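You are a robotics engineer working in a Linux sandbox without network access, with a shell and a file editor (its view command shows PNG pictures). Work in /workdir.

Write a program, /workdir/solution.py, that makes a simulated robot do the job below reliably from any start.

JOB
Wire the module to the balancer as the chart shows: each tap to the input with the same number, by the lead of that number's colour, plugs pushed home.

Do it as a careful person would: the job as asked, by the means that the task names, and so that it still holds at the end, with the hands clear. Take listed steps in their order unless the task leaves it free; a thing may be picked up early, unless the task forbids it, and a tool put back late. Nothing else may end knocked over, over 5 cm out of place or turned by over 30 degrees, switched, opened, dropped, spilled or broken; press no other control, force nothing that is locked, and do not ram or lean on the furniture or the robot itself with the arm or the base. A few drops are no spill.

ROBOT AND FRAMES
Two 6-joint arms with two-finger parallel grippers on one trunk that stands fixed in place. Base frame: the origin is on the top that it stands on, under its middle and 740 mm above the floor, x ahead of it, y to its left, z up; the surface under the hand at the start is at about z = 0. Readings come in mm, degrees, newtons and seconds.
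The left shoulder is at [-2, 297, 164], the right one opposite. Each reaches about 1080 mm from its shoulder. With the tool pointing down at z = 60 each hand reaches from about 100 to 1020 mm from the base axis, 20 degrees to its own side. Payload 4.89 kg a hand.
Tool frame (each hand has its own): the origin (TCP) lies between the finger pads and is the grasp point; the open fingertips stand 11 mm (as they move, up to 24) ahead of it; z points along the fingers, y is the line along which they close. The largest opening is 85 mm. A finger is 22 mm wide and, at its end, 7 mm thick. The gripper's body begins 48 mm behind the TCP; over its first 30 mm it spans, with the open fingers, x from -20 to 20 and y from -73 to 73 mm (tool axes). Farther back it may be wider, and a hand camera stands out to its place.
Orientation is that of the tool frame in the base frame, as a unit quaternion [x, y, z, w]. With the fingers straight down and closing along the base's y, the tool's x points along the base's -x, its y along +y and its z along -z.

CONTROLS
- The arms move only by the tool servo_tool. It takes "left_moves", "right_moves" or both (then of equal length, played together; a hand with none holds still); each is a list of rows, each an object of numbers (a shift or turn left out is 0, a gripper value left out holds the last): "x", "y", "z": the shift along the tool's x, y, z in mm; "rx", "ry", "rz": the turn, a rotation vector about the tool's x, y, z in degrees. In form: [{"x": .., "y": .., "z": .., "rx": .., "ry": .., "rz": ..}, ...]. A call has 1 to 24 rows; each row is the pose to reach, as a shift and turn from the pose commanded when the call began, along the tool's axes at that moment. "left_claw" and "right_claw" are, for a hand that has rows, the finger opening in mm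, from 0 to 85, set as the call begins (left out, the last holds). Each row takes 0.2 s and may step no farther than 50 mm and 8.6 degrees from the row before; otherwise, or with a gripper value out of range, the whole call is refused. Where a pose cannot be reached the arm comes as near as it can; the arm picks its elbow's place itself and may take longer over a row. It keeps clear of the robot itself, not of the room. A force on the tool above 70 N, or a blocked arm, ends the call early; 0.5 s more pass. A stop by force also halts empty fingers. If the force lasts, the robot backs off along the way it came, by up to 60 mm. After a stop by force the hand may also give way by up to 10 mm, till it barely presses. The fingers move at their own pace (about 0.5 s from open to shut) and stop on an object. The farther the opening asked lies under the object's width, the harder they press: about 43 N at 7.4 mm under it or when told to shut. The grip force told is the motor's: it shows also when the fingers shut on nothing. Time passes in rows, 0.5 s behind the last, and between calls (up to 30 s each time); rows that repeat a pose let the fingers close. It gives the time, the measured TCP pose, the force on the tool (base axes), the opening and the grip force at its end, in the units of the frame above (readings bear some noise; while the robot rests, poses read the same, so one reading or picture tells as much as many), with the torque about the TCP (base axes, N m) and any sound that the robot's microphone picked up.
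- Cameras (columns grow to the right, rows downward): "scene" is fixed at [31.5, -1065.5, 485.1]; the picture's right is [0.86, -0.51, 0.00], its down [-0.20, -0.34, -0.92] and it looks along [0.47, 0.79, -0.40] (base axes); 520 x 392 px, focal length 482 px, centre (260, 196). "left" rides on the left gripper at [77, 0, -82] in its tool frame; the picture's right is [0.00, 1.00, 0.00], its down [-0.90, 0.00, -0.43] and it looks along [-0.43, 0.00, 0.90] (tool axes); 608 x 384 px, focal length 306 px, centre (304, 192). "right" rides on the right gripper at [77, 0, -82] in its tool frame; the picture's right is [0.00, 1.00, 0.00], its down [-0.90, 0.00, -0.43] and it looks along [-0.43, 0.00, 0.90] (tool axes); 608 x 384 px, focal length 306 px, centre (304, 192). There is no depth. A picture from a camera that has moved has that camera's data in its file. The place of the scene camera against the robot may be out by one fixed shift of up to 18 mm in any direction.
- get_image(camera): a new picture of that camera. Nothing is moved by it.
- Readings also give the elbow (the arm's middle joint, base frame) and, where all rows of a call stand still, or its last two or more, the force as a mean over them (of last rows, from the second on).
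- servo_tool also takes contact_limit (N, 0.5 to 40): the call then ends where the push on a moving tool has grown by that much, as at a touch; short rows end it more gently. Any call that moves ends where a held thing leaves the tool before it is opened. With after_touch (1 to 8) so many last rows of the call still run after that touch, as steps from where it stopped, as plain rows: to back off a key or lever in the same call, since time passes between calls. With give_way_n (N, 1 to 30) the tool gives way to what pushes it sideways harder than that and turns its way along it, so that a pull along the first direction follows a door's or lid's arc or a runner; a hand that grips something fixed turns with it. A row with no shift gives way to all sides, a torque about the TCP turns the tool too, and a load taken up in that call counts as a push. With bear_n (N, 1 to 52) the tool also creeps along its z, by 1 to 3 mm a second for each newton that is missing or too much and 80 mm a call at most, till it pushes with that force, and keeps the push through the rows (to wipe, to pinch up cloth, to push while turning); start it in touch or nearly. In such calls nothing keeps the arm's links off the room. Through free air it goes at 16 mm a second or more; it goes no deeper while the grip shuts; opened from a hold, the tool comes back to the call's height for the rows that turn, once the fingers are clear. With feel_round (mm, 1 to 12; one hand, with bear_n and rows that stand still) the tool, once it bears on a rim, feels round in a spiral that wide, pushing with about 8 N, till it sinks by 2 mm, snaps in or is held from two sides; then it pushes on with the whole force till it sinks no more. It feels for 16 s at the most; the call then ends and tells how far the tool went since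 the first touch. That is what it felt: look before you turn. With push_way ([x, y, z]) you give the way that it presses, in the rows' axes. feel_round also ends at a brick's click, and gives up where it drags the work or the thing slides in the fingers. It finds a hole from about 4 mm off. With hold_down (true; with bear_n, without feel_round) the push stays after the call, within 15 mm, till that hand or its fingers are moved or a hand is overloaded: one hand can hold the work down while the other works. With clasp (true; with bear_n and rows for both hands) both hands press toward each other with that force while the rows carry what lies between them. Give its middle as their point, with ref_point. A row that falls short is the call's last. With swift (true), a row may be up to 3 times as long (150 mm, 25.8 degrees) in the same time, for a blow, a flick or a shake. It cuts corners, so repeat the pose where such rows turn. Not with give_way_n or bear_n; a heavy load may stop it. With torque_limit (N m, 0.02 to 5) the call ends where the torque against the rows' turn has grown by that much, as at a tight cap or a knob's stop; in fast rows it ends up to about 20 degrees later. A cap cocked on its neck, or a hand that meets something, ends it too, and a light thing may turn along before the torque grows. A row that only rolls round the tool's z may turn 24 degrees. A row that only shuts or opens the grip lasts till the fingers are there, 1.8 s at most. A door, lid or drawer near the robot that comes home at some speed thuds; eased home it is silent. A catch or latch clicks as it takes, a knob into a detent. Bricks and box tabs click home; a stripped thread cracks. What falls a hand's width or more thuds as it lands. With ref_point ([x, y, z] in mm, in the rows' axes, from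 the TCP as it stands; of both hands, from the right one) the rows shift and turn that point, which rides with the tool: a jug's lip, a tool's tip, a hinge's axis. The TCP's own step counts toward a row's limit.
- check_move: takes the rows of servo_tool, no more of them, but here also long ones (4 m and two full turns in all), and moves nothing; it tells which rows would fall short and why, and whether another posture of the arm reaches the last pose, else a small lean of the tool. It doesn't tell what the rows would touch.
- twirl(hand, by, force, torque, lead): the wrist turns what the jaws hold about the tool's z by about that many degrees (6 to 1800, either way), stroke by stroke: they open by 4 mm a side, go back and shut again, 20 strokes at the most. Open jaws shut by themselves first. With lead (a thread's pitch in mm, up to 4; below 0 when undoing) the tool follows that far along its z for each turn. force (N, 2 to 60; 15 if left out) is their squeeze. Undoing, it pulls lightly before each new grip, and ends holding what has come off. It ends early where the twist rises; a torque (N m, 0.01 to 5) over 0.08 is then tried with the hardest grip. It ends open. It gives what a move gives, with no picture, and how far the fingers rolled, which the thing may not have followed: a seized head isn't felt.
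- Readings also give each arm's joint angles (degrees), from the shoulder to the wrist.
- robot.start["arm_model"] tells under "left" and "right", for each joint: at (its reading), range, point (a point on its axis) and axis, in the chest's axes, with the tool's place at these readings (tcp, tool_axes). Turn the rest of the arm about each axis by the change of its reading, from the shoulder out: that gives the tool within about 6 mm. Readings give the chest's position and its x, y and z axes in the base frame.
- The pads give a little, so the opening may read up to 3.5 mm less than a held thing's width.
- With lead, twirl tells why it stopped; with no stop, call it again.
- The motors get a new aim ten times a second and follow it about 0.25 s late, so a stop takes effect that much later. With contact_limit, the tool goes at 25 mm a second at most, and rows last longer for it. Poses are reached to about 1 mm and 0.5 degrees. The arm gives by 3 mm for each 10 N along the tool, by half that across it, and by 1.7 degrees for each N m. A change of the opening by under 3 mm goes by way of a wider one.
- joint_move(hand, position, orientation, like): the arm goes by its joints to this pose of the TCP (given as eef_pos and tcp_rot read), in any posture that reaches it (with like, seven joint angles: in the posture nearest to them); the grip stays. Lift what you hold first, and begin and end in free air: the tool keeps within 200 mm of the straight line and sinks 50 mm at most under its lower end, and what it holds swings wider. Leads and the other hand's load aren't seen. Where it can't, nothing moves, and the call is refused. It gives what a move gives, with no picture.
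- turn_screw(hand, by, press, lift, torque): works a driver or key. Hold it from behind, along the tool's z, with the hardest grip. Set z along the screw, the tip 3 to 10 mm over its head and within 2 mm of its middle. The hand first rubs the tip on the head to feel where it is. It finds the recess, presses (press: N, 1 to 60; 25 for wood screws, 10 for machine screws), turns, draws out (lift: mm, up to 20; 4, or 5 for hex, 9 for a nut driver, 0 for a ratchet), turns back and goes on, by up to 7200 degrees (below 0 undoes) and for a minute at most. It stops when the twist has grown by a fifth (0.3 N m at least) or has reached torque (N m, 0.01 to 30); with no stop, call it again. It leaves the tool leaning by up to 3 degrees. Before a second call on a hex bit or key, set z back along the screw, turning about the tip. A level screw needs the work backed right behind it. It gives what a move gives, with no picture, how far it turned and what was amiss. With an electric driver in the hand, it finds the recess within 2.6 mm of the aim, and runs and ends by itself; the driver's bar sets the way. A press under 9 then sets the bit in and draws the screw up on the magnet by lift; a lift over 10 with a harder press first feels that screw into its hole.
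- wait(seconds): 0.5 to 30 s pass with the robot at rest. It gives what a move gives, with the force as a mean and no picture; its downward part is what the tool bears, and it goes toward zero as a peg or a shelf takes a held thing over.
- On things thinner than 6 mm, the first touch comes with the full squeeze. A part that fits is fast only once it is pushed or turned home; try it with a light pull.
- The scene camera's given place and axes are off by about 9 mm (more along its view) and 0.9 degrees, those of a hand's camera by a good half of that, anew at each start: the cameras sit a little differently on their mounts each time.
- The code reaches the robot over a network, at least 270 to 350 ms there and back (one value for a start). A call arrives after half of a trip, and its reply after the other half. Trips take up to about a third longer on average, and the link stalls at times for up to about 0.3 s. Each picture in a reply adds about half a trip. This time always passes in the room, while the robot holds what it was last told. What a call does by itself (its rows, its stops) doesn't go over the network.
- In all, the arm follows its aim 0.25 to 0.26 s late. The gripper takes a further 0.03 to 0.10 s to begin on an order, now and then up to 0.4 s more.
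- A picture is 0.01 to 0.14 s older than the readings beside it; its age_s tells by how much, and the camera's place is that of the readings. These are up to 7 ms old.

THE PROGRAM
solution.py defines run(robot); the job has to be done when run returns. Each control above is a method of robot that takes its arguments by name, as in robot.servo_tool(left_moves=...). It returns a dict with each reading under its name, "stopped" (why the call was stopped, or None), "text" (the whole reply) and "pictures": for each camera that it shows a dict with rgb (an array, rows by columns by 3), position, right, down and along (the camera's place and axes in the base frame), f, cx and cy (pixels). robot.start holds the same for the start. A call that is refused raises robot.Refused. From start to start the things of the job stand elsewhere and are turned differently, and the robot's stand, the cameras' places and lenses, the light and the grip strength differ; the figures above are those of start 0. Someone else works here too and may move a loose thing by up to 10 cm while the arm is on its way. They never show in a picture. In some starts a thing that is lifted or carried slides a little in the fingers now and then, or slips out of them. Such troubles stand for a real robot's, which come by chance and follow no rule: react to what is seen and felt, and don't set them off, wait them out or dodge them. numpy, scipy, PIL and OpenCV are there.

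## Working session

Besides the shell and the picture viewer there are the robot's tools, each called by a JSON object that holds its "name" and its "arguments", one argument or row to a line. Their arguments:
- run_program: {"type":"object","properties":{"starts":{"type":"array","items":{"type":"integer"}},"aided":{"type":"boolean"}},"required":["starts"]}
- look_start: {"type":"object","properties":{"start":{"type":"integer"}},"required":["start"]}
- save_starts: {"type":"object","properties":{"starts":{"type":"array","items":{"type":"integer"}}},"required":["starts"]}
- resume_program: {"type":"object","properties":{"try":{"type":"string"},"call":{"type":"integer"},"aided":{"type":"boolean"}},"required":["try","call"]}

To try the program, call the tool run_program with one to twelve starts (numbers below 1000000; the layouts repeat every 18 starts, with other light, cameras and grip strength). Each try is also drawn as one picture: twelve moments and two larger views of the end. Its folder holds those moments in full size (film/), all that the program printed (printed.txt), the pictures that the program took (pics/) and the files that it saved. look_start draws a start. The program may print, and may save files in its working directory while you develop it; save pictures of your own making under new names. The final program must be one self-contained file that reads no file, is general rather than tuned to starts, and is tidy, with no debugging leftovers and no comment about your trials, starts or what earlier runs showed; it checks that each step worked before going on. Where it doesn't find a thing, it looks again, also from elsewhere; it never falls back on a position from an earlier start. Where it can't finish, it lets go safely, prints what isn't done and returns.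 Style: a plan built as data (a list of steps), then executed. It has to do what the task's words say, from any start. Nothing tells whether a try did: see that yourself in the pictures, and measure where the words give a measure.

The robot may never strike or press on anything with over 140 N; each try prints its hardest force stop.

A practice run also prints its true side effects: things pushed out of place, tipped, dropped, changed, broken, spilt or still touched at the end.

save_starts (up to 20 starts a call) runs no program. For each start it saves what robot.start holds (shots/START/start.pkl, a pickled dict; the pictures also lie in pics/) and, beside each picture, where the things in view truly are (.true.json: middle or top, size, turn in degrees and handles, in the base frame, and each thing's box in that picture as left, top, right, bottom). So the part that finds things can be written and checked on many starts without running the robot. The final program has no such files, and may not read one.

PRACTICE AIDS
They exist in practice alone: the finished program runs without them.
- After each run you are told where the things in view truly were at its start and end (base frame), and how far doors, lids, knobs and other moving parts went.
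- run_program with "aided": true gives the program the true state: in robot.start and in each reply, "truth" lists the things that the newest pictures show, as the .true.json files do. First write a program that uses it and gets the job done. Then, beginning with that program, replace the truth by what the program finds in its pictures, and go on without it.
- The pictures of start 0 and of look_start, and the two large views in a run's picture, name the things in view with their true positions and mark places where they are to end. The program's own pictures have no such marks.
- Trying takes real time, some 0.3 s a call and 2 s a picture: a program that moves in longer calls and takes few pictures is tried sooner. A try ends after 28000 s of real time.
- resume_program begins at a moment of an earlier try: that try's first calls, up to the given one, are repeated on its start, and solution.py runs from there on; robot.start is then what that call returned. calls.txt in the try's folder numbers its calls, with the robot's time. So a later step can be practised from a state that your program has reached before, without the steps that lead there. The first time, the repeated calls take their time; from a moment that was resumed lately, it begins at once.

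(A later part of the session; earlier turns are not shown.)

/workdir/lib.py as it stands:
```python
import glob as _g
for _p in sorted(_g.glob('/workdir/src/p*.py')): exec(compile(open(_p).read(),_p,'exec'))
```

```bash
cd /workdir; cat src/p9_*.py; cat hooks.py
```

```text
# ---------------------------------------------------------------- the job

ORDER = (4, 3, 2, 1, 5, 6, 7, 8)
ROUNDS = 4
Step = namedtuple("Step", "title action arguments tries")
Find = namedtuple("Find", "point socket anchor")


class Lead:
    """One lead: its sockets, its colour, and what has been tried on it."""

    def __init__(self, number, colour):
        self.sockets, self.colour = [Socket(box, number) for box in SOCKET_TOP], colour
        self.side = 1 if number < 4 else -1
        self.failures, self.places, self.stuck, self.hints = [], [], None, []

    def setbacks(self, point):
        """The tool poses that have failed on the plug at this point."""
        return [tool for place, tool in self.failures if distance(place, point) < 25]


class Job:
    def __init__(self, robot):
        self.rig = Rig(robot)
        self.bench = Bench(self.rig)
        self.handler = Handler(self.rig, self.bench)
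        self.leads, self.views, self.checked = [], [], False

    def find_boxes(self):
        if not self.bench.tables:
            self.bench.find_boxes()

    def read_chart(self):
        if not self.bench.tables:
            raise Trouble("the boxes have not been found")
        if not self.leads:
            self.leads = [Lead(number, colour) for number, colour in enumerate(self.bench.read_chart())]

    def open_sockets(self, lead):
        return [socket for socket in lead.sockets if socket not in self.bench.plugged]

    def place(self, socket):
        return self.bench.seated(socket)[:3, 3]

    def loose(self, point):
        return all(distance(point, self.place(socket)) > 18 for socket in self.bench.plugged)

    def standing(self, point, slack):
        """Whether a plug with its middle here stands in a hole or a socket."""
        holes = np.vstack([self.bench.holes()] + [self.bench.sockets(box) for box in SOCKET_TOP])
        return np.linalg.norm(holes + UP * BODY[2] - point, axis=1).min() < slack

    def surveys(self, lead):
        """Sets of pictures in which the lead's plugs may show: first its side of the bench, then farther afield."""
        bench, (x, y) = self.bench, self.bench.rows["balancer"][:2]
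        for side, eyes in ((lead.side, [(70, 260, 0), (260, 260, 8)]), (lead.side, [(90, 60, 0), (250, 60, 5), (-20, 100, -12)]),
                           (lead.side, [(-10, 330, -15), (130, 470, 0), (300, 420, 15)]), (-lead.side, [(70, 260, 0), (260, 260, 8)])):
            poses = [looking(np.array([x + ahead, y + side * aside, 390]), lean) for ahead, aside, lean in eyes]
            for hand in HANDS[::side]:
                self.rig.park(OTHER[hand], poses)
                self.views = bench.try_looks(hand, poses)
                if self.views:
                    yield self.views
                    break

    def candidates(self, lead, views):
        """Places where a loose plug of this lead seems to be, the one to take first at the front."""
        bench, sockets = self.bench, self.open_sockets(lead)
        points = lead.hints + bench.standing_spots(views, lead.colour)
        points += [spot for spot, _ in bench.spots(views, lead.colour)
                   if self.loose(spot) and all(distance(spot, point) > 35 for point in points)]
        if len(sockets) == 1:
            anchor = self.place(next(socket for socket in lead.sockets if socket not in sockets))
            return [Find(point, sockets[0], anchor) for point in points if distance(point, anchor) < LEASH + 70][:4]
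        options = []
        for rank, point in enumerate(points[:4]):
            other = points[0 if rank else min(1, len(points) - 1)]
            anchor = other if other is not point and self.standing(other, 14) else None
            cramped = min(thing.gap(point) for thing in bench.things()[:2]) < 60
            cost = 400 * len(lead.setbacks(point)) + 1000 * (rank > 1) - 150 * self.standing(point, 14) - 200 * cramped
            cost -= 300 * (rank < len(lead.hints))
            pulls = [max(distance(other, self.place(socket)) - 270, 0) * (1 if anchor is None else 5)
                     + 0.3 * abs(point[0] - self.place(socket)[0]) - 1000 * (distance(point, self.place(socket)) < 14)
                     for socket in sockets]
            options.append((cost + min(pulls), Find(point, sockets[np.argmin(pulls)], anchor)))
        return [find for _, find in sorted(options, key=lambda option: option[0])]

    def study(self, lead, point):
        """Look closely at a place.  Gives the pose of the lead's plug there and the pictures, or None."""
        bench, views, standing = self.bench, [], self.standing(point, 1)
        for count in range(1, 6):
            views.append(bench.close_look(point, views))
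            if count > 1 and not standing:
                spots = [spot for spot, _ in bench.spots(views, lead.colour, 2)
                         if distance(spot[:2], point[:2]) < 60 and self.loose(spot)]
                if not spots and count > 2:
                    return None
                point = spots[0] if spots else point
            if count > 2:
                holes = np.vstack([bench.holes()] + [self.place(socket) - UP * BODY[2] for socket in self.open_sockets(lead)])
                fit = fit_plug(views, lead.colour, point, bench.things(), holes)
                quality = fit.quality + 0.28 * (self.standing(fit.T[:3, 3], 4) and fit.T[2, 2] < -0.95)
                if quality < 0.4 or not self.loose(fit.T[:3, 3]):
                    return None
                if quality > 0.5 and (fit.lead > 0.025 or count == 5):
                    return fit.T, views
        return None

    def finds(self, lead):
        """Places worth a close look, survey after survey; a plug that is known to be stuck comes last."""
        seen, stuck = [], []
        for count, views in enumerate(self.surveys(lead)):
            if count == 0 and not self.bench.follow_module(views):
                self.bench.find_module_again()
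            for find in self.candidates(lead, views):
                if all(distance(find.point, point) > 20 for point in seen):
                    seen.append(find.point)
                    if lead.stuck is not None and distance(find.point, lead.stuck) < 40:
                        stuck.append(find)
                    else:
                        yield find
        yield from stuck

    def locate(self, lead):
        """Find a loose plug of the lead.  Gives its pose, the close pictures of it, and what was found from afar."""
        for find in self.finds(lead):
            with contextlib.suppress(Trouble):
                found = self.study(lead, find.point)
                if found is not None:
                    return *found, find
        self.call_for_tow(lead, np.mean([self.place(socket) for socket in lead.sockets], axis=0) * [1, 1, 0])
        raise Trouble("no loose plug of it was found")

    def call_for_tow(self, lead, point):
        """Have the lead's other plug taken next, out of its socket if need be, to drag this one into the open."""
        lead.stuck = point
        for socket in lead.sockets:
            if self.bench.plugged.pop(socket, None):
                lead.hints = [self.place(socket)]

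    def choose(self, lead, T, views, find):
        """The best grasp, and whether the plug can go to the socket from it without being laid down."""
        handler, setbacks, best = self.handler, lead.setbacks(T[:3, 3]), (-np.inf, None, False)
        in_reach = find.anchor is None or distance(find.anchor, self.place(find.socket) + UP * 70) < LEASH
        takers = {hand: handler.receiving_grips(OTHER[hand], find.socket) for hand in HANDS}
        for reach in (60, 120):
            for grasp in rank_grasps(self.rig, T, *clutter(views, T, lead.colour, reach), reach > 60):
                if grasp.merit <= best[0]:
                    break
                way = handler.seating(grasp.hand, inverse(grasp.T) @ T, find.socket) if grasp.kind == "top" else None
                passable = grasp.kind == "pin" and handler.fitting(takers[grasp.hand], grasp.hand, grasp.T, T, 2)
                direct = in_reach and bool(way or passable)
                cost = (way[1] if way else 0) + (3 * len(setbacks) if direct else 9 * (grasp.kind in PINCHED))
                cost += 3 * sum(distance(grasp.T[:3, 3], tool[:3, 3]) < 10 and angle_between(grasp.T, tool) < 20 for tool in setbacks)
                best = max(best, (grasp.merit - cost, grasp, direct), key=lambda option: option[0])
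            if best[0] > -9:
                break
        return best[1:]

    def connect(self, lead):
        """Take a loose plug of the lead and seat it or, if it lies badly, lay it down in a better place."""
        handler = self.handler
        T, views, find = self.locate(lead)
        point, lead.hints, self.checked = T[:3, 3], [], False
        grasp, direct = self.choose(lead, T, views, find)
        if grasp is None or len(lead.setbacks(point)) % 4 == 3:
            lead.failures.append((point, T))
            self.call_for_tow(lead, point)
            raise Trouble("its plug cannot be taken where it lies")
        towing = lead.stuck is not None and distance(lead.stuck, point) > 40 and len(self.open_sockets(lead)) == 2
        try:
            handler.take(grasp, T, lead.colour, None if towing else find.anchor)
            if towing:
                handler.tow(lead.stuck, lead.side)
            lead.stuck = None
            if not direct:
                return self.lay_down(lead, point)
            if grasp.kind == "pin":
                handler.hand_over(find.socket)
            handler.insert(find.socket)
            self.bench.plugged[find.socket] = lead.colour
        except Trouble:
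            lead.failures.append((point, grasp.T))
            if handler.hand is not None and handler.holds():
                with contextlib.suppress(Trouble):
                    self.lay_down(lead, point)
            raise

    def lay_down(self, lead, origin):
        handler = self.handler
        load = self.rig.loads[handler.hand]
        for place in self.bench.free_places(self.views, lead.colour, origin, load, handler.hand, lead.places + [origin]):
            with contextlib.suppress(NoWay):
                handler.put_down(place, origin if load.anchor is None else load.anchor)
                lead.places.append(place)
                lead.hints = [place + UP * 4]
                return
        raise Trouble("there is no place to lay the plug down")

    def wire(self, number):
        if not self.leads:
            raise Trouble("the chart has not been read")
        lead = self.leads[number - 1]
        for _ in range(6):
            if self.open_sockets(lead):
                self.connect(lead)
        if self.open_sockets(lead):
            raise Trouble("its plug does not come to lie well")

    def check(self):
        """Press on every seated plug; one that is not there any more counts as loose again."""
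        if self.bench.plugged and not self.checked:
            self.bench.find_module_again()
            missing = [socket for socket in sorted(self.bench.plugged) if not self.handler.press(socket)]
            for socket in missing:
                del self.bench.plugged[socket]
            self.checked = True

    def retire(self):
        for hand in HANDS:
            self.rig.travel(hand, PARKING[hand][0], 85)

    def undone(self):
        if not self.leads:
            return ["all of the wiring"]
        return [f"{lead.colour} lead to the {socket.box}" for lead in self.leads for socket in self.open_sockets(lead)]

    def execute(self, step):
        for _ in range(step.tries):
            try:
                return step.action(self, *step.arguments)
            except Trouble as trouble:
                print(f"{step.title}: {trouble}")
                if self.handler.hand is not None:
                    with contextlib.suppress(Trouble):
                        self.handler.give_up()


def run(robot):
    plan = [Step("find the boxes", Job.find_boxes, (), 2), Step("read the chart", Job.read_chart, (), 2)]
    plan += [Step(f"wire lead {number}", Job.wire, (number,), 7) for number in ORDER]
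    plan += [Step("press every plug home", Job.check, (), 2), Step("clear the hands", Job.retire, (), 3)]
    job = Job(robot)
    for _ in range(ROUNDS):
        for step in plan:
            job.execute(step)
        if not job.undone():
            print("All eight leads are wired.")
            return
    print("Not done:", ", ".join(job.undone()))


import pickle, time, sys
np.set_printoptions(precision=1, suppress=True, linewidth=200)
LOG = open('log.txt', 'w', buffering=1); STATE = dict(t=0, truth=[], n=0, calls=0, tag='')
def log(*a): print(f"{STATE['t']:.0f}#{STATE['calls']}", *[round(float(x), 2) if isinstance(x, (float, np.floating)) else x for x in a], file=LOG)
def pack(v, tag):
    d = {k: x for k, x in v.__dict__.items() if k not in ('shares', 'known_depth', 'faces', 'rgb')}; d['png'] = cv2.imencode('.png', v.rgb)[1]; d['tag'] = tag; return d
class Spy:
    def __init__(s, robot): s.robot, s.start, s.Refused = robot, robot.start, robot.Refused
    def __getattr__(s, name):
        def call(**k):
            r = getattr(s.robot, name)(**k); STATE['calls'] += 1; STATE['t'] = r.get('t', STATE['t'])
            if r.get('truth'): STATE['truth'] = r['truth']
            if STATE['t'] > 3000: raise TimeoutError
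            extra = [l[:230] for l in r['text'].split('\n') if l and not l.startswith(('t:', 'left_', 'right_', 'chest', 'stops so', 'hardest', 'left joints', 'right joints'))]
            if 'out of reach' in r['text']:
                with open('reach.pkl', 'ab') as f: pickle.dump(dict(t=STATE['t'], text=extra, at={h: pose(r[h + '_eef_pos'], Rotation.from_quat(r[h + '_tcp_rot']).as_matrix()) for h in HANDS}, w={h: r[h + '_grip_width'] for h in HANDS}), f)
            if name != 'get_image' and extra:
                h = 'left' if 'left_moves' in k else 'right'
                log('   .', h[0], np.array(r[h + '_eef_pos']), 'F', r[h + '_wrist_force'], 'w', r[h + '_grip_width'], *[e.replace('the force on the tool changed by as much as was asked', 'LIMIT').split('; the commanded')[0] for e in extra])
            return r
        return call
def true_near(T, colour):
    c = carry(T, [0, 0, 9]); tr = STATE['truth']; tr = tr if isinstance(tr, list) else tr.get('things', [])
    P = [np.array(x['centre']) for x in tr if x['name'].startswith(colour + ' plug')]
    P = [p - c for p in P if distance(p, c) < 25]
    return ('true-est', P[0]) if P else ()
_look = Bench.look
def look(self, hand, T=None):
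    v = _look(self, hand, T); v.n = STATE['n']; STATE['n'] += 1
    with open(f'view{v.n:03d}.pkl', 'wb') as f: pickle.dump(dict(pack(v, STATE['tag']), rows=dict(self.rows), t=STATE['t']), f)
    return v
Bench.look = look
_fit_held = fit_held
def fit_held(views, colour, tool, grip, kind):
    g, q = _fit_held(views, colour, tool, grip, kind)
    log('  held', colour, kind, [v.n for v in views], 'q', q, 'tip moved', carry(g, [0, 0, 34]) - carry(grip, [0, 0, 34]), 'deg', angle_between(g, grip), *true_near(tool @ g, colour))
    with open('fits.pkl', 'ab') as f: pickle.dump(dict(what='held', views=[v.n for v in views], colour=colour, tool=tool, grip=grip, kind=kind, T=tool @ g, q=q), f)
    return g, q
_fit_plug = fit_plug
def fit_plug(views, colour, point, things, holes):
    fit = _fit_plug(views, colour, point, things, holes)
    log('  fit', colour, [v.n for v in views], fit.T[:3, 3], 'q', fit.quality, 'lead', fit.lead, 'pin z', fit.T[2, 2], 'boot z', fit.T[2, 0], *true_near(fit.T, colour))
    with open('fits.pkl', 'ab') as f: pickle.dump(dict(what='fit', views=[v.n for v in views], colour=colour, point=point, T=fit.T, q=fit.quality), f)
    return fit
_furnish = Bench.furnish
def furnish(self):
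    _furnish(self); pickle.dump(dict(rows=self.rows, chart=self.chart, mounts=self.rig.mount, mat=self.rig.mat), open('bench.pkl', 'wb'))
Bench.furnish = furnish
def traced(cls, name, show=lambda *a: ()):
    f = getattr(cls, name)
    def g(self, *a):
        STATE['tag'] = name; log(name, *show(self, *a))
        try: return f(self, *a)
        except Trouble as t: log('  TROUBLE in', name, ':', t); raise
    setattr(cls, name, g)
traced(Job, 'connect', lambda s, l: ('=====', l.colour, [k.box for k in s.open_sockets(l)], 'stuck', l.stuck))
traced(Job, 'study', lambda s, l, p: (p,))
traced(Handler, 'take', lambda s, g, T, c, a: (g.kind, g.hand, 'merit', g.merit, 'open', g.opening, 'slant', np.degrees(np.arccos(-g.T[2, 2])), 'anchor', a))
traced(Handler, 'receive', lambda s, k, g: (s.plug()[:3, 3],)); traced(Handler, 'tow', lambda s, p, side: (p,)); traced(Bench, 'find_module_again')
_shut = Handler.shut
def shut(self, hand, kind): r = _shut(self, hand, kind); r or log('  shut', hand, kind, self.rig.opening[hand]); return r
Handler.shut = shut
_follow = Bench.follow_module
def follow_module(self, views):
    old = self.rows['module'].copy(); r = _follow(self, views); d = (self.rows['module'] - old) * [1, 1, 57.3]
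    if not r or np.abs(d).max() > 1: log('  module', r, d)
    return r
Bench.follow_module = follow_module
_label = Bench.label_seen
def label_seen(self, view):
    r = _label(self, view); log('  label', view.n, None if r is None else (r - self.rows['module']) * [1, 1, 57.3]); return r
Bench.label_seen = label_seen
_travel = Rig.travel
def travel(self, hand, goal, claw=None):
    try: return _travel(self, hand, goal, claw)
    except NoWay:
        if hand in self.loads or self.loads:
            log('  noway', hand, goal[:3, 3], 'from', self.aim[hand][:3, 3])
            with open('noway.pkl', 'ab') as f: pickle.dump(dict(t=STATE['t'], hand=hand, goal=goal, claw=claw, aim=dict(self.aim), opening=dict(self.opening), loads={h: tuple(l) for h, l in self.loads.items()}), f)
        raise
Rig.travel = travel
traced(Handler, 'hand_over'); traced(Handler, 'insert', lambda s, k: (k,)); traced(Handler, 'put_down', lambda s, p, o: (p,)); traced(Handler, 'give_up')
_press = Handler.press
def press(self, k): r = _press(self, k); log('press', k, r); return r
Handler.press = press
_push = Handler.push_in
def push_in(self, home): r = _push(self, home); log('  pushed', r, self.plug()[:3, 3] - home[:3, 3], 'boot', int(np.degrees(np.arctan2(home[1, 0], home[0, 0])))); return r
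Handler.push_in = push_in
_run = run
def run(robot):
    try: _run(Spy(robot))
    except TimeoutError: print('dev time limit')
    finally: import resource; log('cpu', time.process_time(), 'MB', resource.getrusage(0).ru_maxrss // 1000)
def print(*a, file=None, _print=print, **k):
    if file is None:
        log('PRINT', *a)
        if not a[0].startswith('wire lead'): _print(*a)
    else: _print(*a, file=file, **k)
```

```bash
cd /workdir; cat e5.py | head -90; echo ------; cat e6.py | head -70; echo -----; cat t27.py
```

```text
import os, re
KNOWN = {1:[('green',(393,-326,17))], 2:[('yellow',(228,-470,10))], 3:[('white',(449,-328,10)),('yellow',(225,-250,12))], 5:[('white',(177,-262,12))], 8:[('black',(515,317,20))], 9:[('blue',(509,-425,13))], 12:[('green',(447,-1,15))]}
_options=grasp_options
def ends_options(T,lead,leaning):
    out=[]; pin=T[:3,2]
    for y,extra in ((pin,0),(unit(pin*[1,1,0.5]),1),(unit(pin*[1,1,0]),2)):
        for lean,side,aside,depth in itertools.product((0,-12,12,-24,24,-36,36),(-1,1),(0,-3,3,-6,6),(9,5)):
            z=turn(y,lean)@frame(y,-UP)[:,0]; x=side*np.cross(y,z)
            tool=reaching(carry(T,[0,0,9])+aside*x,z,x,0); tool=backed(tool,-depth-(TIP-fingertip(50)))
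            tool,by=off_the_mat(tool,58)
            if depth-by>2.5: out.append(('body',tool,58,extra+0.4*abs(aside)-0.3*(depth-by)))
    return out
def hook_options(T,lead,leaning):
    out=[]; pin=T[:3,2]; square,upright=frame(pin,-UP)[:,0],np.degrees(np.arcsin(pin[2]))
    for roll,pitch in itertools.product((0,-12,12,-25,25,-36,36,-46,46),(0,upright,-14,14,-28,28)):
        z=turn(pin,roll)@turn(np.cross(pin,square),pitch)@square
        for along,depth,opening,aside,side in itertools.product((29,32),(3,6),(13,),(0,-2,2,-3.5,3.5),(-1,1)):
            tool=reaching(carry(T,[0,0,along]),z,side*pin,depth)@pose([0,aside,0]); tool,by=off_the_mat(tool,opening)
            held=carry(inverse(tool)@T,PIN_POINTS); hold=np.sort(np.minimum(TIP-held[:,2],5)*(np.abs(held[:,0])<11.5))[-3:]
            if hold.min()>1.2: out.append(('pin',tool,opening,0.5*abs(aside)-0.8*hold.mean()))
    return out
def run(robot):
    global grasp_options
    robot=Spy(robot); job=Job(robot); rig,bench,H=job.rig,job.bench,job.handler
    start=int(re.search(r'start_?(\d+)',os.getcwd())[1]); variant=start//18%2
    job.find_boxes(); job.read_chart()
    colour,p=KNOWN[start%18][0]; lead=[l for l in job.leads if l.colour==colour][0]; p=np.array(p,float)
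    def grab(options,kinds):
        global grasp_options
        nonlocal p
        found=job.study(lead,p)
        if found is None: log('GONE'); return None,None
        T,views=found; p=T[:3,3]; log('WAY',kinds,p,'boot',carry(T,[7.5,0,8]),np.round(T[:3,0],1),'v',views[0].n); grasp_options=options
        G=[g for g in rank_grasps(rig,T,*clutter(views,T,colour,60),True) if g.kind in kinds]
        if not G: log('no grasp'); return None,None
        g=G[0]; h=g.hand; rig.park(OTHER[h],[g.T,backed(g.T,48)]); rig.travel(h,backed(g.T,48),g.opening)
        log('grasp',g.kind,h,g.merit,'y',np.round(g.T[:3,1],1),'z',np.round(g.T[:3,2],1),H.approach(h,g.T,6),'width',rig.claw(h,0),rig.force[h]); bench.look(h)
        return h,g
    def probe(h,d,far,limit,back=True):
        home,rec,peak,w=rig.aim[h],[],np.zeros(3),rig.opening[h]; at=rig.at[h][:3,3]
        for k in range(int(far/3)):
            if rig.opening[h]<min(w-3,10): break
            rig.line(h,shifted(rig.aim[h],3*unit(d))); F=rig.force[h]; rec.append(f"{np.linalg.norm(F):.0f}"); peak=max(peak,F,key=np.linalg.norm)
            if np.linalg.norm(F)>limit or rig.stopped: break
        log('pull',np.round(unit(d),1),' '.join(rec),'peak',peak,'moved',rig.at[h][:3,3]-at,'w',rig.opening[h],'v',bench.look(h).n)
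        if back: rig.line(h,home,5)
    def release(h,g): rig.claw(h,max(g.opening,25)); rig.line(h,backed(rig.aim[h],50))
    strip=min(bench.strips(),key=lambda s:s.gap(p)); out=np.array([np.sign(p[0]-strip.T[0,3]),0,0.]); along=np.array([0,np.sign(p[1]-strip.T[1,3]),0.])
    def strokes(h,d,speeds):
        for step in speeds:
            if rig.opening[h]<0.6: break
            F=np.linalg.norm(rig.force[h]); rig.line(h,shifted(rig.aim[h],d*70),step)
            log('pull stroke',step,'from',F,'stopped',rig.stopped,rig.force[h],'w',rig.opening[h],rig.at[h][:3,3])
            if not rig.stopped: break
    if variant==0:
        h,g=grab(ends_options,('body',))
        if h:
            T=pickle_last(); d=unit(np.array([0,-np.sign(T[1,2]),0.12]))
            probe(h,UP,6,12,False); probe(h,d,90,62,False); rec=[]; at=rig.at[h][:3,3]
            for k in range(24):
                F=np.linalg.norm(rig.force[h])
                if rig.opening[h]<10 or F<4: break
                rig.line(h,shifted(rig.aim[h],d*np.clip((64-F)*0.4,-3,3)+UP*(3 if k%6<3 else -3))); rec.append(f"{np.linalg.norm(rig.force[h]):.0f}/{(rig.at[h][:3,3]-at)@d:.0f}")
            log('pull dither',' '.join(rec),'w',rig.opening[h],'v',bench.look(h).n)
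            if rig.opening[h]>10: strokes(h,d,(8,16,26)); log('pull v',bench.look(h).n)
            F=np.linalg.norm(rig.force[h])
            if F>8: rig.line(h,shifted(rig.aim[h],-d*0.55*F),5)
            release(h,g)
    else:
        lead.stuck=p; T,views,find=job.locate(lead); log('WAY free plug',T[:3,3])
        G=[g for g in rank_grasps(rig,T,*clutter(views,T,colour,60),True) if g.kind=='lead' and abs(g.T[2,2])>0.8]
        g=G[0]; h=g.hand; H.take(g,T,colour,None); side=np.sign((T[:3,3]-g.T[:3,3])@g.T[:3,0]); log('grasp',h,rig.opening[h],side,distance(T[:3,3],carry(g.T,[0,0,TIP])))
        rig.line(h,shifted(rig.aim[h],UP*60),10,contact_limit=25)
        done=False
        for slope,yaw in itertools.product((50,40,30),(0,30,-30,60,-60,90,-90,120,-120)):
            d=turn(UP,yaw)@turn([0,1,0],-slope)@[1,0,0]; z=turn(UP,yaw)@turn([0,1,0],-slope-8)@-UP
            tool=reaching(p+d*230,z,side*d,8)
            if rig.gap(h,[tool,shifted(tool,d*100),shifted(tool,d*220)],3).min()>0:
                try: rig.park(OTHER[h],[tool,shifted(tool,d*200)]); rig.travel(h,tool); done=True; break
                except Trouble as t: log('TROUBLE',t)
        if done:
            rig.line(h,shifted(rig.aim[h],d*200),10,contact_limit=8); log('pull taut',distance(rig.at[h][:3,3],p),d,'v',bench.look(h).n)
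            probe(h,d,150,60,False); strokes(h,d,(8,16,24,32)); log('pull v',bench.look(h).n)
        H.give_up()
    job.study(lead,p)
    job.retire()
def pickle_last():
    with open('fits.pkl','rb') as f:
        while True:
------

import os, re
KNOWN = {1:[('green',(393,-326,17))], 2:[('yellow',(228,-470,10))], 3:[('white',(449,-328,10)),('yellow',(225,-250,12))], 5:[('white',(177,-262,12))], 8:[('black',(515,317,20))], 9:[('blue',(509,-425,13))], 12:[('green',(447,-1,15))]}
_options=grasp_options
def ends_options(T,lead,leaning):
    out=[]; pin=T[:3,2]
    for y,extra in ((pin,0),(unit(pin*[1,1,0.5]),1),(unit(pin*[1,1,0]),2)):
        for lean,side,aside,depth in itertools.product((0,-12,12,-24,24,-36,36),(-1,1),(0,-3,3,-6,6),(9,5)):
            z=turn(y,lean)@frame(y,-UP)[:,0]; x=side*np.cross(y,z)
            tool=reaching(carry(T,[0,0,9])+aside*x,z,x,0); tool=backed(tool,-depth-(TIP-fingertip(50)))
            tool,by=off_the_mat(tool,58)
            if depth-by>2.5: out.append(('body',tool,58,extra+0.4*abs(aside)-0.3*(depth-by)))
    return out
def hook_options(T,lead,leaning):
    out=[]; pin=T[:3,2]; square,upright=frame(pin,-UP)[:,0],np.degrees(np.arcsin(pin[2]))
    for roll,pitch in itertools.product((0,-12,12,-25,25,-36,36,-46,46),(0,upright,-14,14,-28,28)):
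        z=turn(pin,roll)@turn(np.cross(pin,square),pitch)@square
        for along,depth,opening,aside,side in itertools.product((29,32),(3,6),(13,),(0,-2,2,-3.5,3.5),(-1,1)):
            tool=reaching(carry(T,[0,0,along]),z,side*pin,depth)@pose([0,aside,0]); tool,by=off_the_mat(tool,opening)
            held=carry(inverse(tool)@T,PIN_POINTS); hold=np.sort(np.minimum(TIP-held[:,2],5)*(np.abs(held[:,0])<11.5))[-3:]
            if hold.min()>1.2: out.append(('pin',tool,opening,0.5*abs(aside)-0.8*hold.mean()))
    return out
def run(robot):
    global grasp_options
    robot=Spy(robot); job=Job(robot); rig,bench,H=job.rig,job.bench,job.handler
    start=int(re.search(r'start_?(\d+)',os.getcwd())[1]); variant=start//18%3
    job.find_boxes(); job.read_chart(); grasp_options=ends_options
    for colour,p in KNOWN[start%18]:
      try:
        lead=[l for l in job.leads if l.colour==colour][0]; p=np.array(p,float)
        T,views=job.study(lead,p); p=T[:3,3]
        G=rank_grasps(rig,T,*clutter(views,T,colour,60),True)
        if not G: log('no grasp'); continue
        g=G[0]; h=g.hand; rig.park(OTHER[h],[g.T,backed(g.T,48)]); rig.travel(h,backed(g.T,48),g.opening)
        log('grasp',g.kind,h,g.merit,'y',np.round(g.T[:3,1],1),'z',np.round(g.T[:3,2],1),H.approach(h,g.T,6),'width',rig.claw(h,0),rig.force[h]); bench.look(h)
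        along=np.array([0,np.sign(T[1,2]),0.]); w=rig.opening[h]; tip=[0,0,fingertip(w)-6]; home=carry(rig.aim[h],tip); axes0=rig.aim[h][:3,:3]
        most=(0,30,48)[variant]; tilt=0; free=False
        for e in (5,20,35,50,65,80,50,20,50,80):
            d=along*np.cos(np.radians(e))+UP*np.sin(np.radians(e)); rec=[]
            for k in range(12):
                F=-rig.force[h]; z=rig.aim[h][:3,2]
                want=d*min(63,33/max(abs(d@z),0.1)); step=(want-F)/1.6
                if np.linalg.norm(want-F)<5 and k>2: break
                step*=min(1,7/np.linalg.norm(step)); c=carry(rig.aim[h],tip)+step
                for t in (tilt+8,tilt+4,tilt,tilt-4,tilt-8):
                    t=np.clip(t,0,min(most,e+10)); axes=turn(np.cross(along,UP),t)@axes0; goal=pose(c-axes@tip,axes)
                    if room_gap(posture(h,goal,w),[],0)[0]>0 and rig.gap(h,goal,w,-8,rig.standing(OTHER[h]))[0]>0: break
                tilt=t; rig.line(h,goal); F=-rig.force[h]; m=carry(rig.at[h],tip)-home
                rec.append(f"{F@along:.0f},{F[2]:.0f}@{m@along:.0f},{m[2]:.0f}")
                if rig.opening[h]<w-3 or rig.opening[h]<8 or np.linalg.norm(F)<6 and np.linalg.norm(m)>40: free=True; break
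            log('pull',e,'tilt',int(tilt),'w',rig.opening[h],'Fx',int(F[0]),' '.join(rec),'v',bench.look(h).n)
            if free: break
        if np.linalg.norm(F)>8: rig.line(h,shifted(rig.aim[h],-0.7*F),8)
        log('END','free' if free else 'held',rig.opening[h],rig.force[h])
        rig.claw(h,max(rig.opening[h]+9,25)); rig.line(h,shifted(rig.aim[h],UP*60),10,contact_limit=10); bench.look(h)
        f=job.study(lead,p); log('AFTER',f and f[0][:3,3])
      except Trouble as t: log('TROUBLE',t)
    job.retire()
-----
import sys,re
from dv import *
def lifted(Rs):
    q=Rotation.from_matrix(Rs).as_quat()
    for k in range(1,len(q)):
        if q[k]@q[k-1]<0: q[k]*=-1
    return q
def leg(hand,A,B,grip):
    a,b=solve_arm(hand,[A,B])[0]
    return place_tool(hand,np.linspace(a,b,60))@grip
for S in sys.argv[1:]:
    r=Run('015_start'+S); L=open(r.path+'/log.txt').read().split('\n'); F=iter(r.fits); jobs=[]; job=None; final={}; fit=None
    for l in L:
        m=re.match(r'(\d+)#\d+ +(fit|held) ',l)
        if m:
            f=next(F)
            if m[2]=='fit': fit=f
            else: job['held'].append(f)
        m=re.search(r' take (\w+) (\w+).*anchor (.*)',l)
        if m: job=dict(kind=m[1],hand=m[2],fit=fit,held=[],t=l.split('#')[0],anchor=m[3]); jobs.append(job)
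        m=re.search(r"insert Socket\(box='(\w+)', number=(\d)",l)
        if m: job['socket']=(m[1][0],int(m[2]))
        m=re.search(r'pushed True',l)
        if m: job['done']=l.split('#')[0]
        m=re.search(r' \. \w \[(.*?)\] F \[(.*?)\]',l)
        if m: last=(float(m[1].split()[2]),float(m[2].split(',')[2]))
        m=re.search(r"press Socket\(box='(\w+)', number=(\d)",l)
        if m: final[(m[1][0],int(m[2]))]=last[0]-(155 if m[1][0]=='m' else 110)+0.35*last[1]
    out=[]
    for k,j in enumerate(jobs):
        if 'done' not in j: continue
        c=j['fit']['colour']; T=j['fit']['T']; tops=[h for h in j['held'] if h['kind']=='top']; pins=[h for h in j['held'] if h['kind']=='pin']
        first=not any('done' in i and i['fit']['colour']==c for i in jobs[:k])
        if first:
            later=[i for i in jobs[k+1:] if i['fit']['colour']==c]
            if not later: continue
            other=later[0]['fit']['T'][:3,3]
        else: other=np.array(j['anchor'].strip('[] ').split(),float) if '[' in j['anchor'] else None
        if other is None: continue
        if j['kind']=='pin':
            g=pins[0]['grip']; P=[leg(j['hand'],T@inverse(g),pins[-1]['tool'],g)]; h=OTHER[j['hand']]; T=pins[-1]['T']
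        else: P=[]; h=j['hand']
        g=tops[0]['grip']; P.append(leg(h,T@inverse(g),tops[-1]['tool'],g)); P=np.concatenate(P)
        N=np.array([frame(-UP,(other-p[:3,3])) for p in P])
        q=lifted(N.transpose(0,2,1)@P[:,:3,:3]); q*=np.sign(q[0,3])
        a0=np.degrees(2*np.arccos(q[0,3])); a1=np.degrees(2*np.arctan2(q[-1,2],q[-1,3]))
        out.append(f"{j['socket'][0]}{j['socket'][1]}{'1' if first else '2'}{j['kind'][0]} {a0:.0f}>{a1:.0f}{' TRAP' if final.get(j['socket'],0)>3 else ''}")
    print(S,' | '.join(out))
```

```bash
cd /workdir; cat fake.py; cat ed.py; cat t28.py
```

```text
"""offline harness: real planning code, stubbed vision, kinematic fake robot.  python3 fake.py SEED.."""
import sys, pickle, time, os, glob, lib
from lib import *
import dv
np.set_printoptions(precision=0, suppress=True, linewidth=200)
FITS = pickle.load(open('/workdir/fits.pkl', 'rb'))
if not os.path.exists('/workdir/layouts.pkl'):
    L = {}
    for s in sorted({o['s'] for o in FITS}):
        d = dv.load(f'runs/010_start{s}/data.pkl'); b = dv.bench_of(d); L[s] = dict(rows=b.rows, chart=b.chart)
    pickle.dump(L, open('/workdir/layouts.pkl', 'wb'))
LAY = pickle.load(open('/workdir/layouts.pkl', 'rb'))
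VERB = '-v' in sys.argv; sys.argv = [a for a in sys.argv if a != '-v']
class World:
    class Refused(Exception): pass
    def __init__(w, seed):
        r = w.r = np.random.default_rng(seed); s = sorted(LAY)[seed % 8]; L = LAY[s]; old = L['rows']['balancer']
        d = np.zeros(3) if seed < 8 else np.array([r.choice([225, 275]) - old[0], r.uniform(-200, 200) - old[1], 0])
        w.rows = {k: v + d for k, v in L['rows'].items()}; w.chart = shifted(L['chart'], d); w.plugs = []; w.t = 0; w.notes = []
        xb, yc = w.rows['balancer'][:2]
        for k, c in enumerate(COLOURS):
            P = [dict(colour=c, T=shifted(o['T'], d), pts=o['pts'] + d, own=o['own']) for o in FITS if o['s'] == s and o['key'][0] == c][:2]
            while len(P) < 2:
                x = xb + (210 if P and P[0]['T'][0, 3] < xb + 100 else -30)
                P.append(dict(colour=c)); w.lay(P[-1], np.array([x + (50 if x > xb else -40), yc + (1 if k < 4 else -1) * r.uniform(230, 330), 0]))
            for p in P: p.update(hand=None, socket=None)
            P[0]['mate'], P[1]['mate'] = P[1], P[0]; w.plugs += P
        w.at = {'left': pose([560, 20, 360], DOWN), 'right': pose([451, -435, 356], DOWN)}; w.cmd = dict(w.at); w.width = {h: 85. for h in HANDS}; w.start = w.reply()
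    def lay(w, p, place, yaw=None):
        r = w.r; yaw = r.uniform(0, 360) if yaw is None else yaw
        p['T'] = T = pose(place * [1, 1, 0] + UP * 7, turn(UP, yaw) @ turn([1, 0, 0], r.choice([90, -90])))
        p['pts'] = np.array([carry(T, [x, y, 8 + z]) for x in range(10, 60, 2) for y in (-1, 1) for z in (-1, 1)]); p['own'] = np.ones(len(p['pts']), bool)
    def note(w, *a):
        w.notes.append(a[0]); print(f'{w.t:.0f}', *a)
    def reply(w, text='', stopped=None):
        d = dict(text=text, stopped=stopped, t=w.t)
        for h in HANDS: d.update({h + '_tcp_rot': Rotation.from_matrix(w.at[h][:3, :3]).as_quat(), h + '_eef_pos': w.at[h][:3, 3].copy(), h + '_grip_width': w.width[h], h + '_wrist_force': [0, 0, 0]})
        return d
    def claw(w, h, to):
        held = [p for p in w.plugs if p['hand'] == h]
        if to > 0:
            for p in held:
                p['hand'] = None
                if p['socket'] is None:
                    if p['T'][2, 3] > 30 and p['kind'] != 'lead': w.note('DROP', p['colour'], p['T'][:3, 3])
                    w.lay(p, p['T'][:3, 3], np.degrees(np.arctan2(p['T'][1, 0], p['T'][0, 0])))
            w.width[h] = to; return
        if held: return
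        w.width[h] = 0
        if w.want is not None:
            p, kind = w.want; w.want = None
            if w.r.random() < w.miss: return
            p.update(hand=h, kind=kind, socket=None, grip=Handler.centred(inverse(w.at[h]) @ p['T'], kind)); w.width[h] = dict(top=12.8, pin=3.9, body=13, lead=3)[kind]
    want, miss = None, 0.04
    def servo_tool(w, contact_limit=None, swift=False, **k):
        text, stopped = '', None; start = dict(w.cmd); w.t += 0.9
        hands = [h for h in HANDS if h + '_moves' in k]; assert len(hands) == 1; h = hands[0]; rows = k[h + '_moves']; assert 1 <= len(rows) <= 24
        if h + '_claw' in k: w.claw(h, k[h + '_claw'])
        last = start[h]; P = []
        for row in rows:
            T = start[h] @ small_pose(np.array(list(row.values())))
            if distance(T[:3, 3], last[:3, 3]) > (150 if swift else 50) or angle_between(T, last) > (25.8 if swift else 8.6): w.note('REFUSED'); raise w.Refused('step')
            P.append(T); last = T
        own = posture(h, P, w.width[h]); other = posture(OTHER[h], w.at[OTHER[h]], w.width[OTHER[h]])
        ag, sg, rg = arms_gap(own, other), self_gap(own), room_gap(own, JOB.rig.solids, 0)
        for n, T in enumerate(P):
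            if ag[n] < -8 or sg[n] < -8 or own.slack[n] < -20:
                w.note('SHORT', h, T[:3, 3], ag[n].round(), sg[n].round(), own.slack[n].round(), STACK[-3:]); text += f'{h} hand out of reach\n'; break
            if rg[n] < -4: w.note('COLLIDE', h, T[:3, 3], rg[n].round(), STACK[-3:])
            w.t += max(0.2, distance(T[:3, 3], w.at[h][:3, 3]) / 25 if contact_limit else 0)
            for p in w.plugs:
                if p['hand'] == h:
                    p['T'] = T @ p['grip']; m = p['mate']; far = distance(p['T'][:3, 3], m['T'][:3, 3])
                    for key in [Socket(b, n) for b in SOCKET_TOP for n in range(8)]:
                        e = p['T'][:3, 3] - JOB.bench.seated(key)[:3, 3]
                        if np.hypot(*e[:2]) < 2 and e[2] < 0 and T[2, 3] < w.at[h][2, 3]:
                            T = shifted(T, -UP * e[2]); p['T'] = T @ p['grip']; p['socket'] = key; text += 'heard: snap\n'; stopped = 'limit'
                    if far > 345 and m['socket'] is None and m['T'][2, 2] > -0.9:
                        w.lay(m, p['T'][:3, 3] + unit(m['T'][:3, 3] - p['T'][:3, 3]) * 345)
                    elif far > 375: w.note('TAUT', p['colour'], round(far), STACK[-3:])
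                elif p['socket'] and w.width[h] == 0:
                    e = carry(T, UP * TIP) - carry(p['T'], -UP * 16)
                    if np.hypot(*e[:2]) < 5 and e[2] < 0: T = shifted(T, -UP * e[2]); stopped = 'limit'
            w.at[h] = T
            if stopped: break
        w.cmd[h] = w.at[h]
        return w.reply(text, stopped)
class FakeView(View):
    def __getstate__(v): return {}
    def __init__(v, hand, rig):
        v.hand, v.f, v.middle = hand, 306, np.array([304, 192.]); v.rgb = BLANK[..., :3]; v.shares = BLANK; v.known_depth = FAR; v.told = rig.at[hand] @ CAMERA_IN_TOOL; v.correct(np.eye(4), np.zeros(3))
BLANK, FAR = np.zeros((384, 608, 10), np.uint8), np.full((384, 608), np.inf, np.float32)
def look(b, hand, T=None):
    if T is not None: b.rig.travel(hand, T)
    W.t += 0.6; W.pics += 1; return FakeView(hand, b.rig)
World.pics = 0; Bench.look = look
lib.find_row = lambda views, name: W.rows[name].copy()
lib.calibrate = lambda views, rows: ({h: (np.eye(4), np.zeros(3)) for h in HANDS}, rows, 0.1)
FakeView.mat = np.ones(3); lib.paint_table = lambda m: 1
def read_chart(b): b.chart = W.chart; b.furnish(); return list(COLOURS)
Bench.read_chart = read_chart
Bench.row_seen = lambda b, v, box: W.rows[box].copy(); Bench.label_seen = lambda b, v: W.rows['module'].copy()
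def seen(views, c): return [p for p in W.plugs if p['colour'] == c and any(v.sees(p['T'][:3, 3]) for v in views)]
Bench.spots = lambda b, views, c, least=1: [(p['T'][:3, 3] + 1.5, 0.5) for p in seen(views, c)]
Bench.standing_spots = lambda b, views, c: [h for h in b.holes() + UP * 16 for p in seen(views, c) if distance(h, p['T'][:3, 3]) < 4]
def nearest(c, point): return min((p for p in W.plugs if p['colour'] == c), key=lambda p: distance(p['T'][:3, 3], point))
lib.fit_plug = lambda views, c, point, things, holes: Fit(nearest(c, point)['T'], 0.8, 0.1)
def fit_held(views, c, tool, grip, kind):
    p = nearest(c, tool[:3, 3]); return inverse(tool) @ p['T'], 0.7
lib.fit_held = fit_held
lib.clutter = lambda views, T, c, reach: (nearest(c, T[:3, 3])['pts'], nearest(c, T[:3, 3])['own'])
STACK = []
def traced(cls, name, show=None):
    f = getattr(cls, name)
    def g(self, *a):
        STACK.append(name)
        if VERB and show: print(f'{W.t:.0f}', name, *show(self, *a))
        if name == 'take': W.target = nearest(a[2], a[1][:3, 3]); W.kinds.append(a[0].kind)
        if name == 'shut': W.want = (W.target, a[1])
        t = time.process_time()
        try: return f(self, *a)
        except Trouble as e:
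            if name in ('hand_over', 'insert', 'tow', 'press'): pickle.dump((JOB, a), open(f'/workdir/v/fail_{SEED}_{W.t:.0f}_{name}.pkl', 'wb'))
            raise
        finally:
            if name in ('park', 'travel') and time.process_time() - t > 2.5:
                r = JOB.rig; print(f'{W.t:.0f} slow', STACK[-3:], a[0], round(time.process_time() - t), [(r.aim[h][:3, 3], (r.aim[h][:3, 2] * 10)) for h in HANDS]); pickle.dump((JOB, a), open(f'/workdir/v/fail_{SEED}_{W.t:.0f}_{name}.pkl', 'wb'))
            STACK.pop(); CPU[name] = CPU.get(name, 0) + time.process_time() - t
    setattr(cls, name, g)
for n in ('shut', 'receive', 'inspect', 'push_in', 'press', 'approach', 'withdraw', 'meetings'): traced(Handler, n)
for n in ('park', 'travel'): traced(Rig, n)
traced(Job, 'choose'); traced(Job, 'study'); traced(Job, 'connect', lambda s, l: ('====', l.colour))
traced(Handler, 'take', lambda s, g, T, c, a: (g.kind, g.hand, round(g.merit, 1), T[:3, 3], a)); traced(Handler, 'hand_over', lambda *a: ()); traced(Handler, 'insert', lambda s, k: (k,)); traced(Handler, 'put_down', lambda s, p, o: (p,)); traced(Handler, 'give_up', lambda *a: ()); traced(Handler, 'tow', lambda *a: ())
_travel = Rig.travel
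def parts(rig, hand, P, opening, other):
    own = posture(hand, P, opening); return np.array([room_gap(own, rig.solids, 8), self_gap(own), arms_gap(own, other), own.slack])
def travel(rig, hand, goal, claw=None):
    try: return _travel(rig, hand, goal, claw)
    except NoWay:
        if rig.loads and STACK[-1:] != ['inspect'] and (VERB or 0):
            o = rig.standing(OTHER[hand]); op = rig.opening[hand]; L = rig.loads.get(hand)
            P = [rig.aim[hand]] + straight(rig.aim[hand], goal, 20); G = parts(rig, hand, P, op, o)
            print('   noway', hand, STACK[-2:], 'from', rig.aim[hand][:3, 3], rig.aim[hand][:3, 2] * 10, 'to', goal[:3, 3], goal[:3, 2] * 10, 'other', rig.aim[OTHER[hand]][:3, 3], 'gaps start', G[:, 0], 'goal', G[:, -1], 'min', G.min(1), 'leash', L and L.anchor is not None and (round(distance(L.anchor, goal[:3, 3])), round(L.leash)))
        raise
Rig.travel = travel
_init = Job.__init__
def init(j, robot):
    global JOB
    JOB = j; _init(j, robot)
Job.__init__ = init
if __name__ == '__main__':
  from collections import Counter
  for seed in map(int, sys.argv[1:]):
    SEED = seed
    W = World(seed); W.kinds = []; CPU = {}; t = time.process_time(); print('--- seed', seed, W.rows['balancer'][:2])
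    run(W)
    ok = sum(p['socket'] is not None and COLOURS[p['socket'].number] == p['colour'] for p in W.plugs)
    print(f'seed {seed}: ok {ok} t {W.t:.0f} pics {W.pics} cpu {time.process_time() - t:.0f}', dict(Counter(W.kinds)), dict(Counter(W.notes)), {k: round(v) for k, v in CPU.items() if v > 4})
def sub(f,*pairs):
    f='/workdir/'+f; s=open(f).read()
    for a,b in pairs:
        assert s.count(a)==1,(f,a,s.count(a)); s=s.replace(a,b)
    open(f,'w').write(s)
import sys,re
from dv import *
ims=[];lab=[]
for S in (0,4,8,9,12,14,16,1,2,3,5):
    r=Run(f'015_start{S}'); L=open(r.path+'/log.txt').read()
    ns=[int(m[1]) for m in re.finditer(r'label (\d+) None',L)]; ok=len(re.findall(r'label \d+ \[',L))
    print(S,len(ns),ok,len(re.findall('module False',L)))
    if ns:
        v=r.view(ns[0],False); image = (v.rgb + 1.0) * MAT_PAINT / v.mat
        yellow = (image[..., 1] > 1.8 * image[..., 2]) & (image[..., 0] > 0.7) & (image[..., 0] < 1.45 * image[..., 1])
        y = cv2.morphologyEx(cv2.morphologyEx(yellow.astype(np.uint8), cv2.MORPH_CLOSE, np.ones((9, 9), np.uint8)),cv2.MORPH_OPEN, np.ones((13, 13), np.uint8))
        im=v.rgb.copy(); im[cv2.morphologyEx(y,cv2.MORPH_GRADIENT,np.ones((2,2),np.uint8))>0]=(255,0,255); ims.append(im[:330,100:500]); lab.append(f'{S} v{ns[0]}')
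sheet(ims[:6],'v/a.png',3,1,lab)
```

```bash
cd /workdir; ls runs | tr '\n' ' '; for d in runs/019_start1 runs/019_start3 runs/019_start9; do echo == $d; grep -E "WAY|grasp|pull|END|AFTER|fit " $d/log.txt | cut -c1-330; done
```

```text
003_start0 004_start0 005_start0 005_start13 005_start2 005_start9 006_start0 007_start0 008_start0 009_start0 009_start1 009_start10 009_start11 009_start2 009_start3 009_start4 009_start5 009_start6 009_start7 009_start8 009_start9 010_start0 010_start12 010_start14 010_start15 010_start16 010_start17 010_start3 010_start4 010_start5 010_start7 011_start0 011_start4 012_start4 013_start0 013_start14 013_start3 013_start4 013_start5 013_start7 014_start4 015_start0 015_start1 015_start12 015_start14 015_start16 015_start2 015_start3 015_start4 015_start5 015_start6 015_start8 015_start9 016_start1 016_start19 016_start2 016_start20 016_start23 016_start27 016_start37 016_start38 016_start41 016_start45 016_start5 016_start9 017_start1 017_start2 017_start21 017_start23 017_start3 017_start37 017_start38 017_start45 017_start5 017_start9 018_start1 018_start19 018_start21 018_start27 018_start3 018_start9 019_start1 019_start19 019_start20 019_start21 019_start27 019_start3 019_start9 020_start1 020_start19 020_start21 020_start23 020_start27 020_start3 020_start37 020_start39 020_start41 020_start45 020_start5 020_start9 021_start1 021_start19 021_start2 021_start20 021_start21 021_start27 021_start3 021_start9 022_start1 022_start19 022_start2 022_start21 022_start27 022_start3 022_start9 023_start1 023_start19 023_start2 023_start21 023_start27 023_start3 023_start5 023_start9 == runs/019_start1
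55#35   fit green [14, 15, 16] [ 395.3 -323.7   15.2] q 0.88 lead 0.05 pin z -0.42 boot z 0.27
55#35 WAY ('body',) [ 395.3 -323.7   15.2] boot [ 403.8 -317.    13.8] [ 1.  -0.   0.3] v 14
66#40 grasp body right -13.85 y [0.2 1.  0. ] z [ 0.  0. -1.] True width 13.0 [-1.  -6.6 -0.4]
69#44 pull [0. 0. 1.] 9 3 peak [ 0.3 -7.9 -4.9] moved [-0.5 -1.8  0.3] w 13.0 v 18
86#59 pull [ 0.  -1.   0.1] 3 5 10 15 19 24 32 37 42 47 51 57 61 67 peak [ 7.4 66.3 -1. ] moved [ -0.3 -23.1   5.9] w 13.2 v 19
114#84 pull dither 62/-0 62/1 66/0 62/1 61/1 65/2 64/2 63/1 69/2 63/1 60/1 66/2 64/2 66/2 67/1 61/1 58/1 66/3 64/2 67/2 68/1 61/0 62/2 61/2 w 13.2 v 20
116#85 pull stroke 8 from 61.36 stopped stopped in row 2 (right hand): the force on the tool passed its limit at 83 N (the readings are from after the stop); the commanded pose is now the measured one [-2.4 26.6  3.7] w 13.2 [ 382.8 -331.4   40. ]
118#86 pull stroke 16 from 26.96 stopped stopped in row 4 (right hand): the force on the tool passed its limit at 93 N (the readings are from after the stop); the commanded pose is now the measured one [ 1.4 27.9  2.7] w 13.2 [ 380.8 -335.4   40.6]
120#87 pull stroke 26 from 28.07 stopped stopped in row 3 (right hand): the force on the tool passed its limit at 78 N (the readings are from after the stop); the commanded pose is now the measured one [ 2.7 27.4  0.2] w 13.7 [ 379.6 -338.8   41.5]
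120#88 pull v 21
136#98   fit green [22, 23, 24] [ 397.  -333.7   30.1] q 0.8 lead 0.05 pin z -0.89 boot z -0.3
== runs/019_start3
50#35   fit white [14, 15, 16] [ 449.4 -327.8    9.6] q 0.89 lead 0.02 pin z 0.12 boot z 0.91
54#37   fit white [14, 15, 16, 17] [ 449.3 -327.6   10. ] q 0.86 lead 0.01 pin z 0.1 boot z 0.42
57#39   fit white [14, 15, 16, 17, 18] [ 449.3 -327.7    9.6] q 0.87 lead 0.02 pin z 0.13 boot z 0.93
57#39 WAY ('body',) [ 449.3 -327.7    9.6] boot [ 446.2 -320.9   17.6] [-0.4 -0.1  0.9] v 14
74#45 grasp body right -9.9 y [ 0.1 -1.  -0.1] z [-0.   0.1 -1. ] True width 50.3 [-1.6 -1.9  0.3]
77#49 pull [0. 0. 1.] 5 9 peak [-1.3 -2.8 -8.5] moved [-0.9  0.3  3.7] w 50.3 v 20
95#66 pull [ 0.  -1.   0.1] 11 7 10 15 21 22 26 29 35 39 41 46 50 54 56 34 peak [-12.8  54.1   2.1] moved [ -4.3 -26.5  19.9] w 23.5 v 21
102#73 pull dither 38/-2 40/1 34/5 20/17 27/19 36/21 w 9.8 v 22
== runs/019_start9
49#35   fit blue [14, 15, 16] [ 510.  -426.3   11.1] q 0.87 lead 0.02 pin z -0.08 boot z 1.0
53#37   fit blue [14, 15, 16, 17] [ 509.5 -426.3   11.4] q 0.91 lead 0.01 pin z -0.08 boot z 0.96
57#39   fit blue [14, 15, 16, 17, 18] [ 509.5 -426.2   11.5] q 0.95 lead 0.02 pin z -0.09 boot z 0.96
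57#39 WAY ('body',) [ 509.5 -426.2   11.5] boot [ 511.7 -434.8   18. ] [ 0.3 -0.1  1. ] v 14
74#47 grasp body right -8.16 y [-0.   1.   0.1] z [-0.   0.1 -1. ] True width 50.1 [ 5.2 -0.4  1.2]
77#51 pull [0. 0. 1.] 4 5 peak [ 2.2  0.  -4.5] moved [-0.1 -0.4  2.5] w 50.1 v 20
86#60 pull [0.  1.  0.1] 8 12 15 16 20 23 24 11 peak [  4.8 -23.6  -1. ] moved [-0.7 17.5  5.1] w 36.4 v 21
112#85 pull dither 18/1 25/3 31/5 34/7 37/8 41/10 46/11 53/14 57/15 32/8 35/10 40/11 45/13 50/14 55/15 58/18 58/20 31/11 35/12 42/15 46/16 50/18 54/19 58/21 w 34.8 v 22
114#86 pull stroke 8 from 57.81 stopped stopped in row 3 (right hand): the held thing left the tool; the commanded pose is now the measured one [ -0.6 -37.1  -5.5] w 35.5 [ 517.2 -404.5   43.1]
115#87 pull stroke 16 from 37.51 stopped stopped in row 3 (right hand): the force on the tool passed its limit at 77 N (the readings are from after the stop); the commanded pose is now the measured one [ -0.4 -37.6  -2.7] w 35.5 [ 517.5 -402.3   42.2]
117#88 pull stroke 26 from 37.7 stopped stopped in row 3 (right hand): the force on the tool passed its limit at 87 N (the readings are from after the stop); the commanded pose is now the measured one [  0.8 -39.9  -2.5] w 35.5 [ 517.6 -400.5   42. ]
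117#89 pull v 23
```

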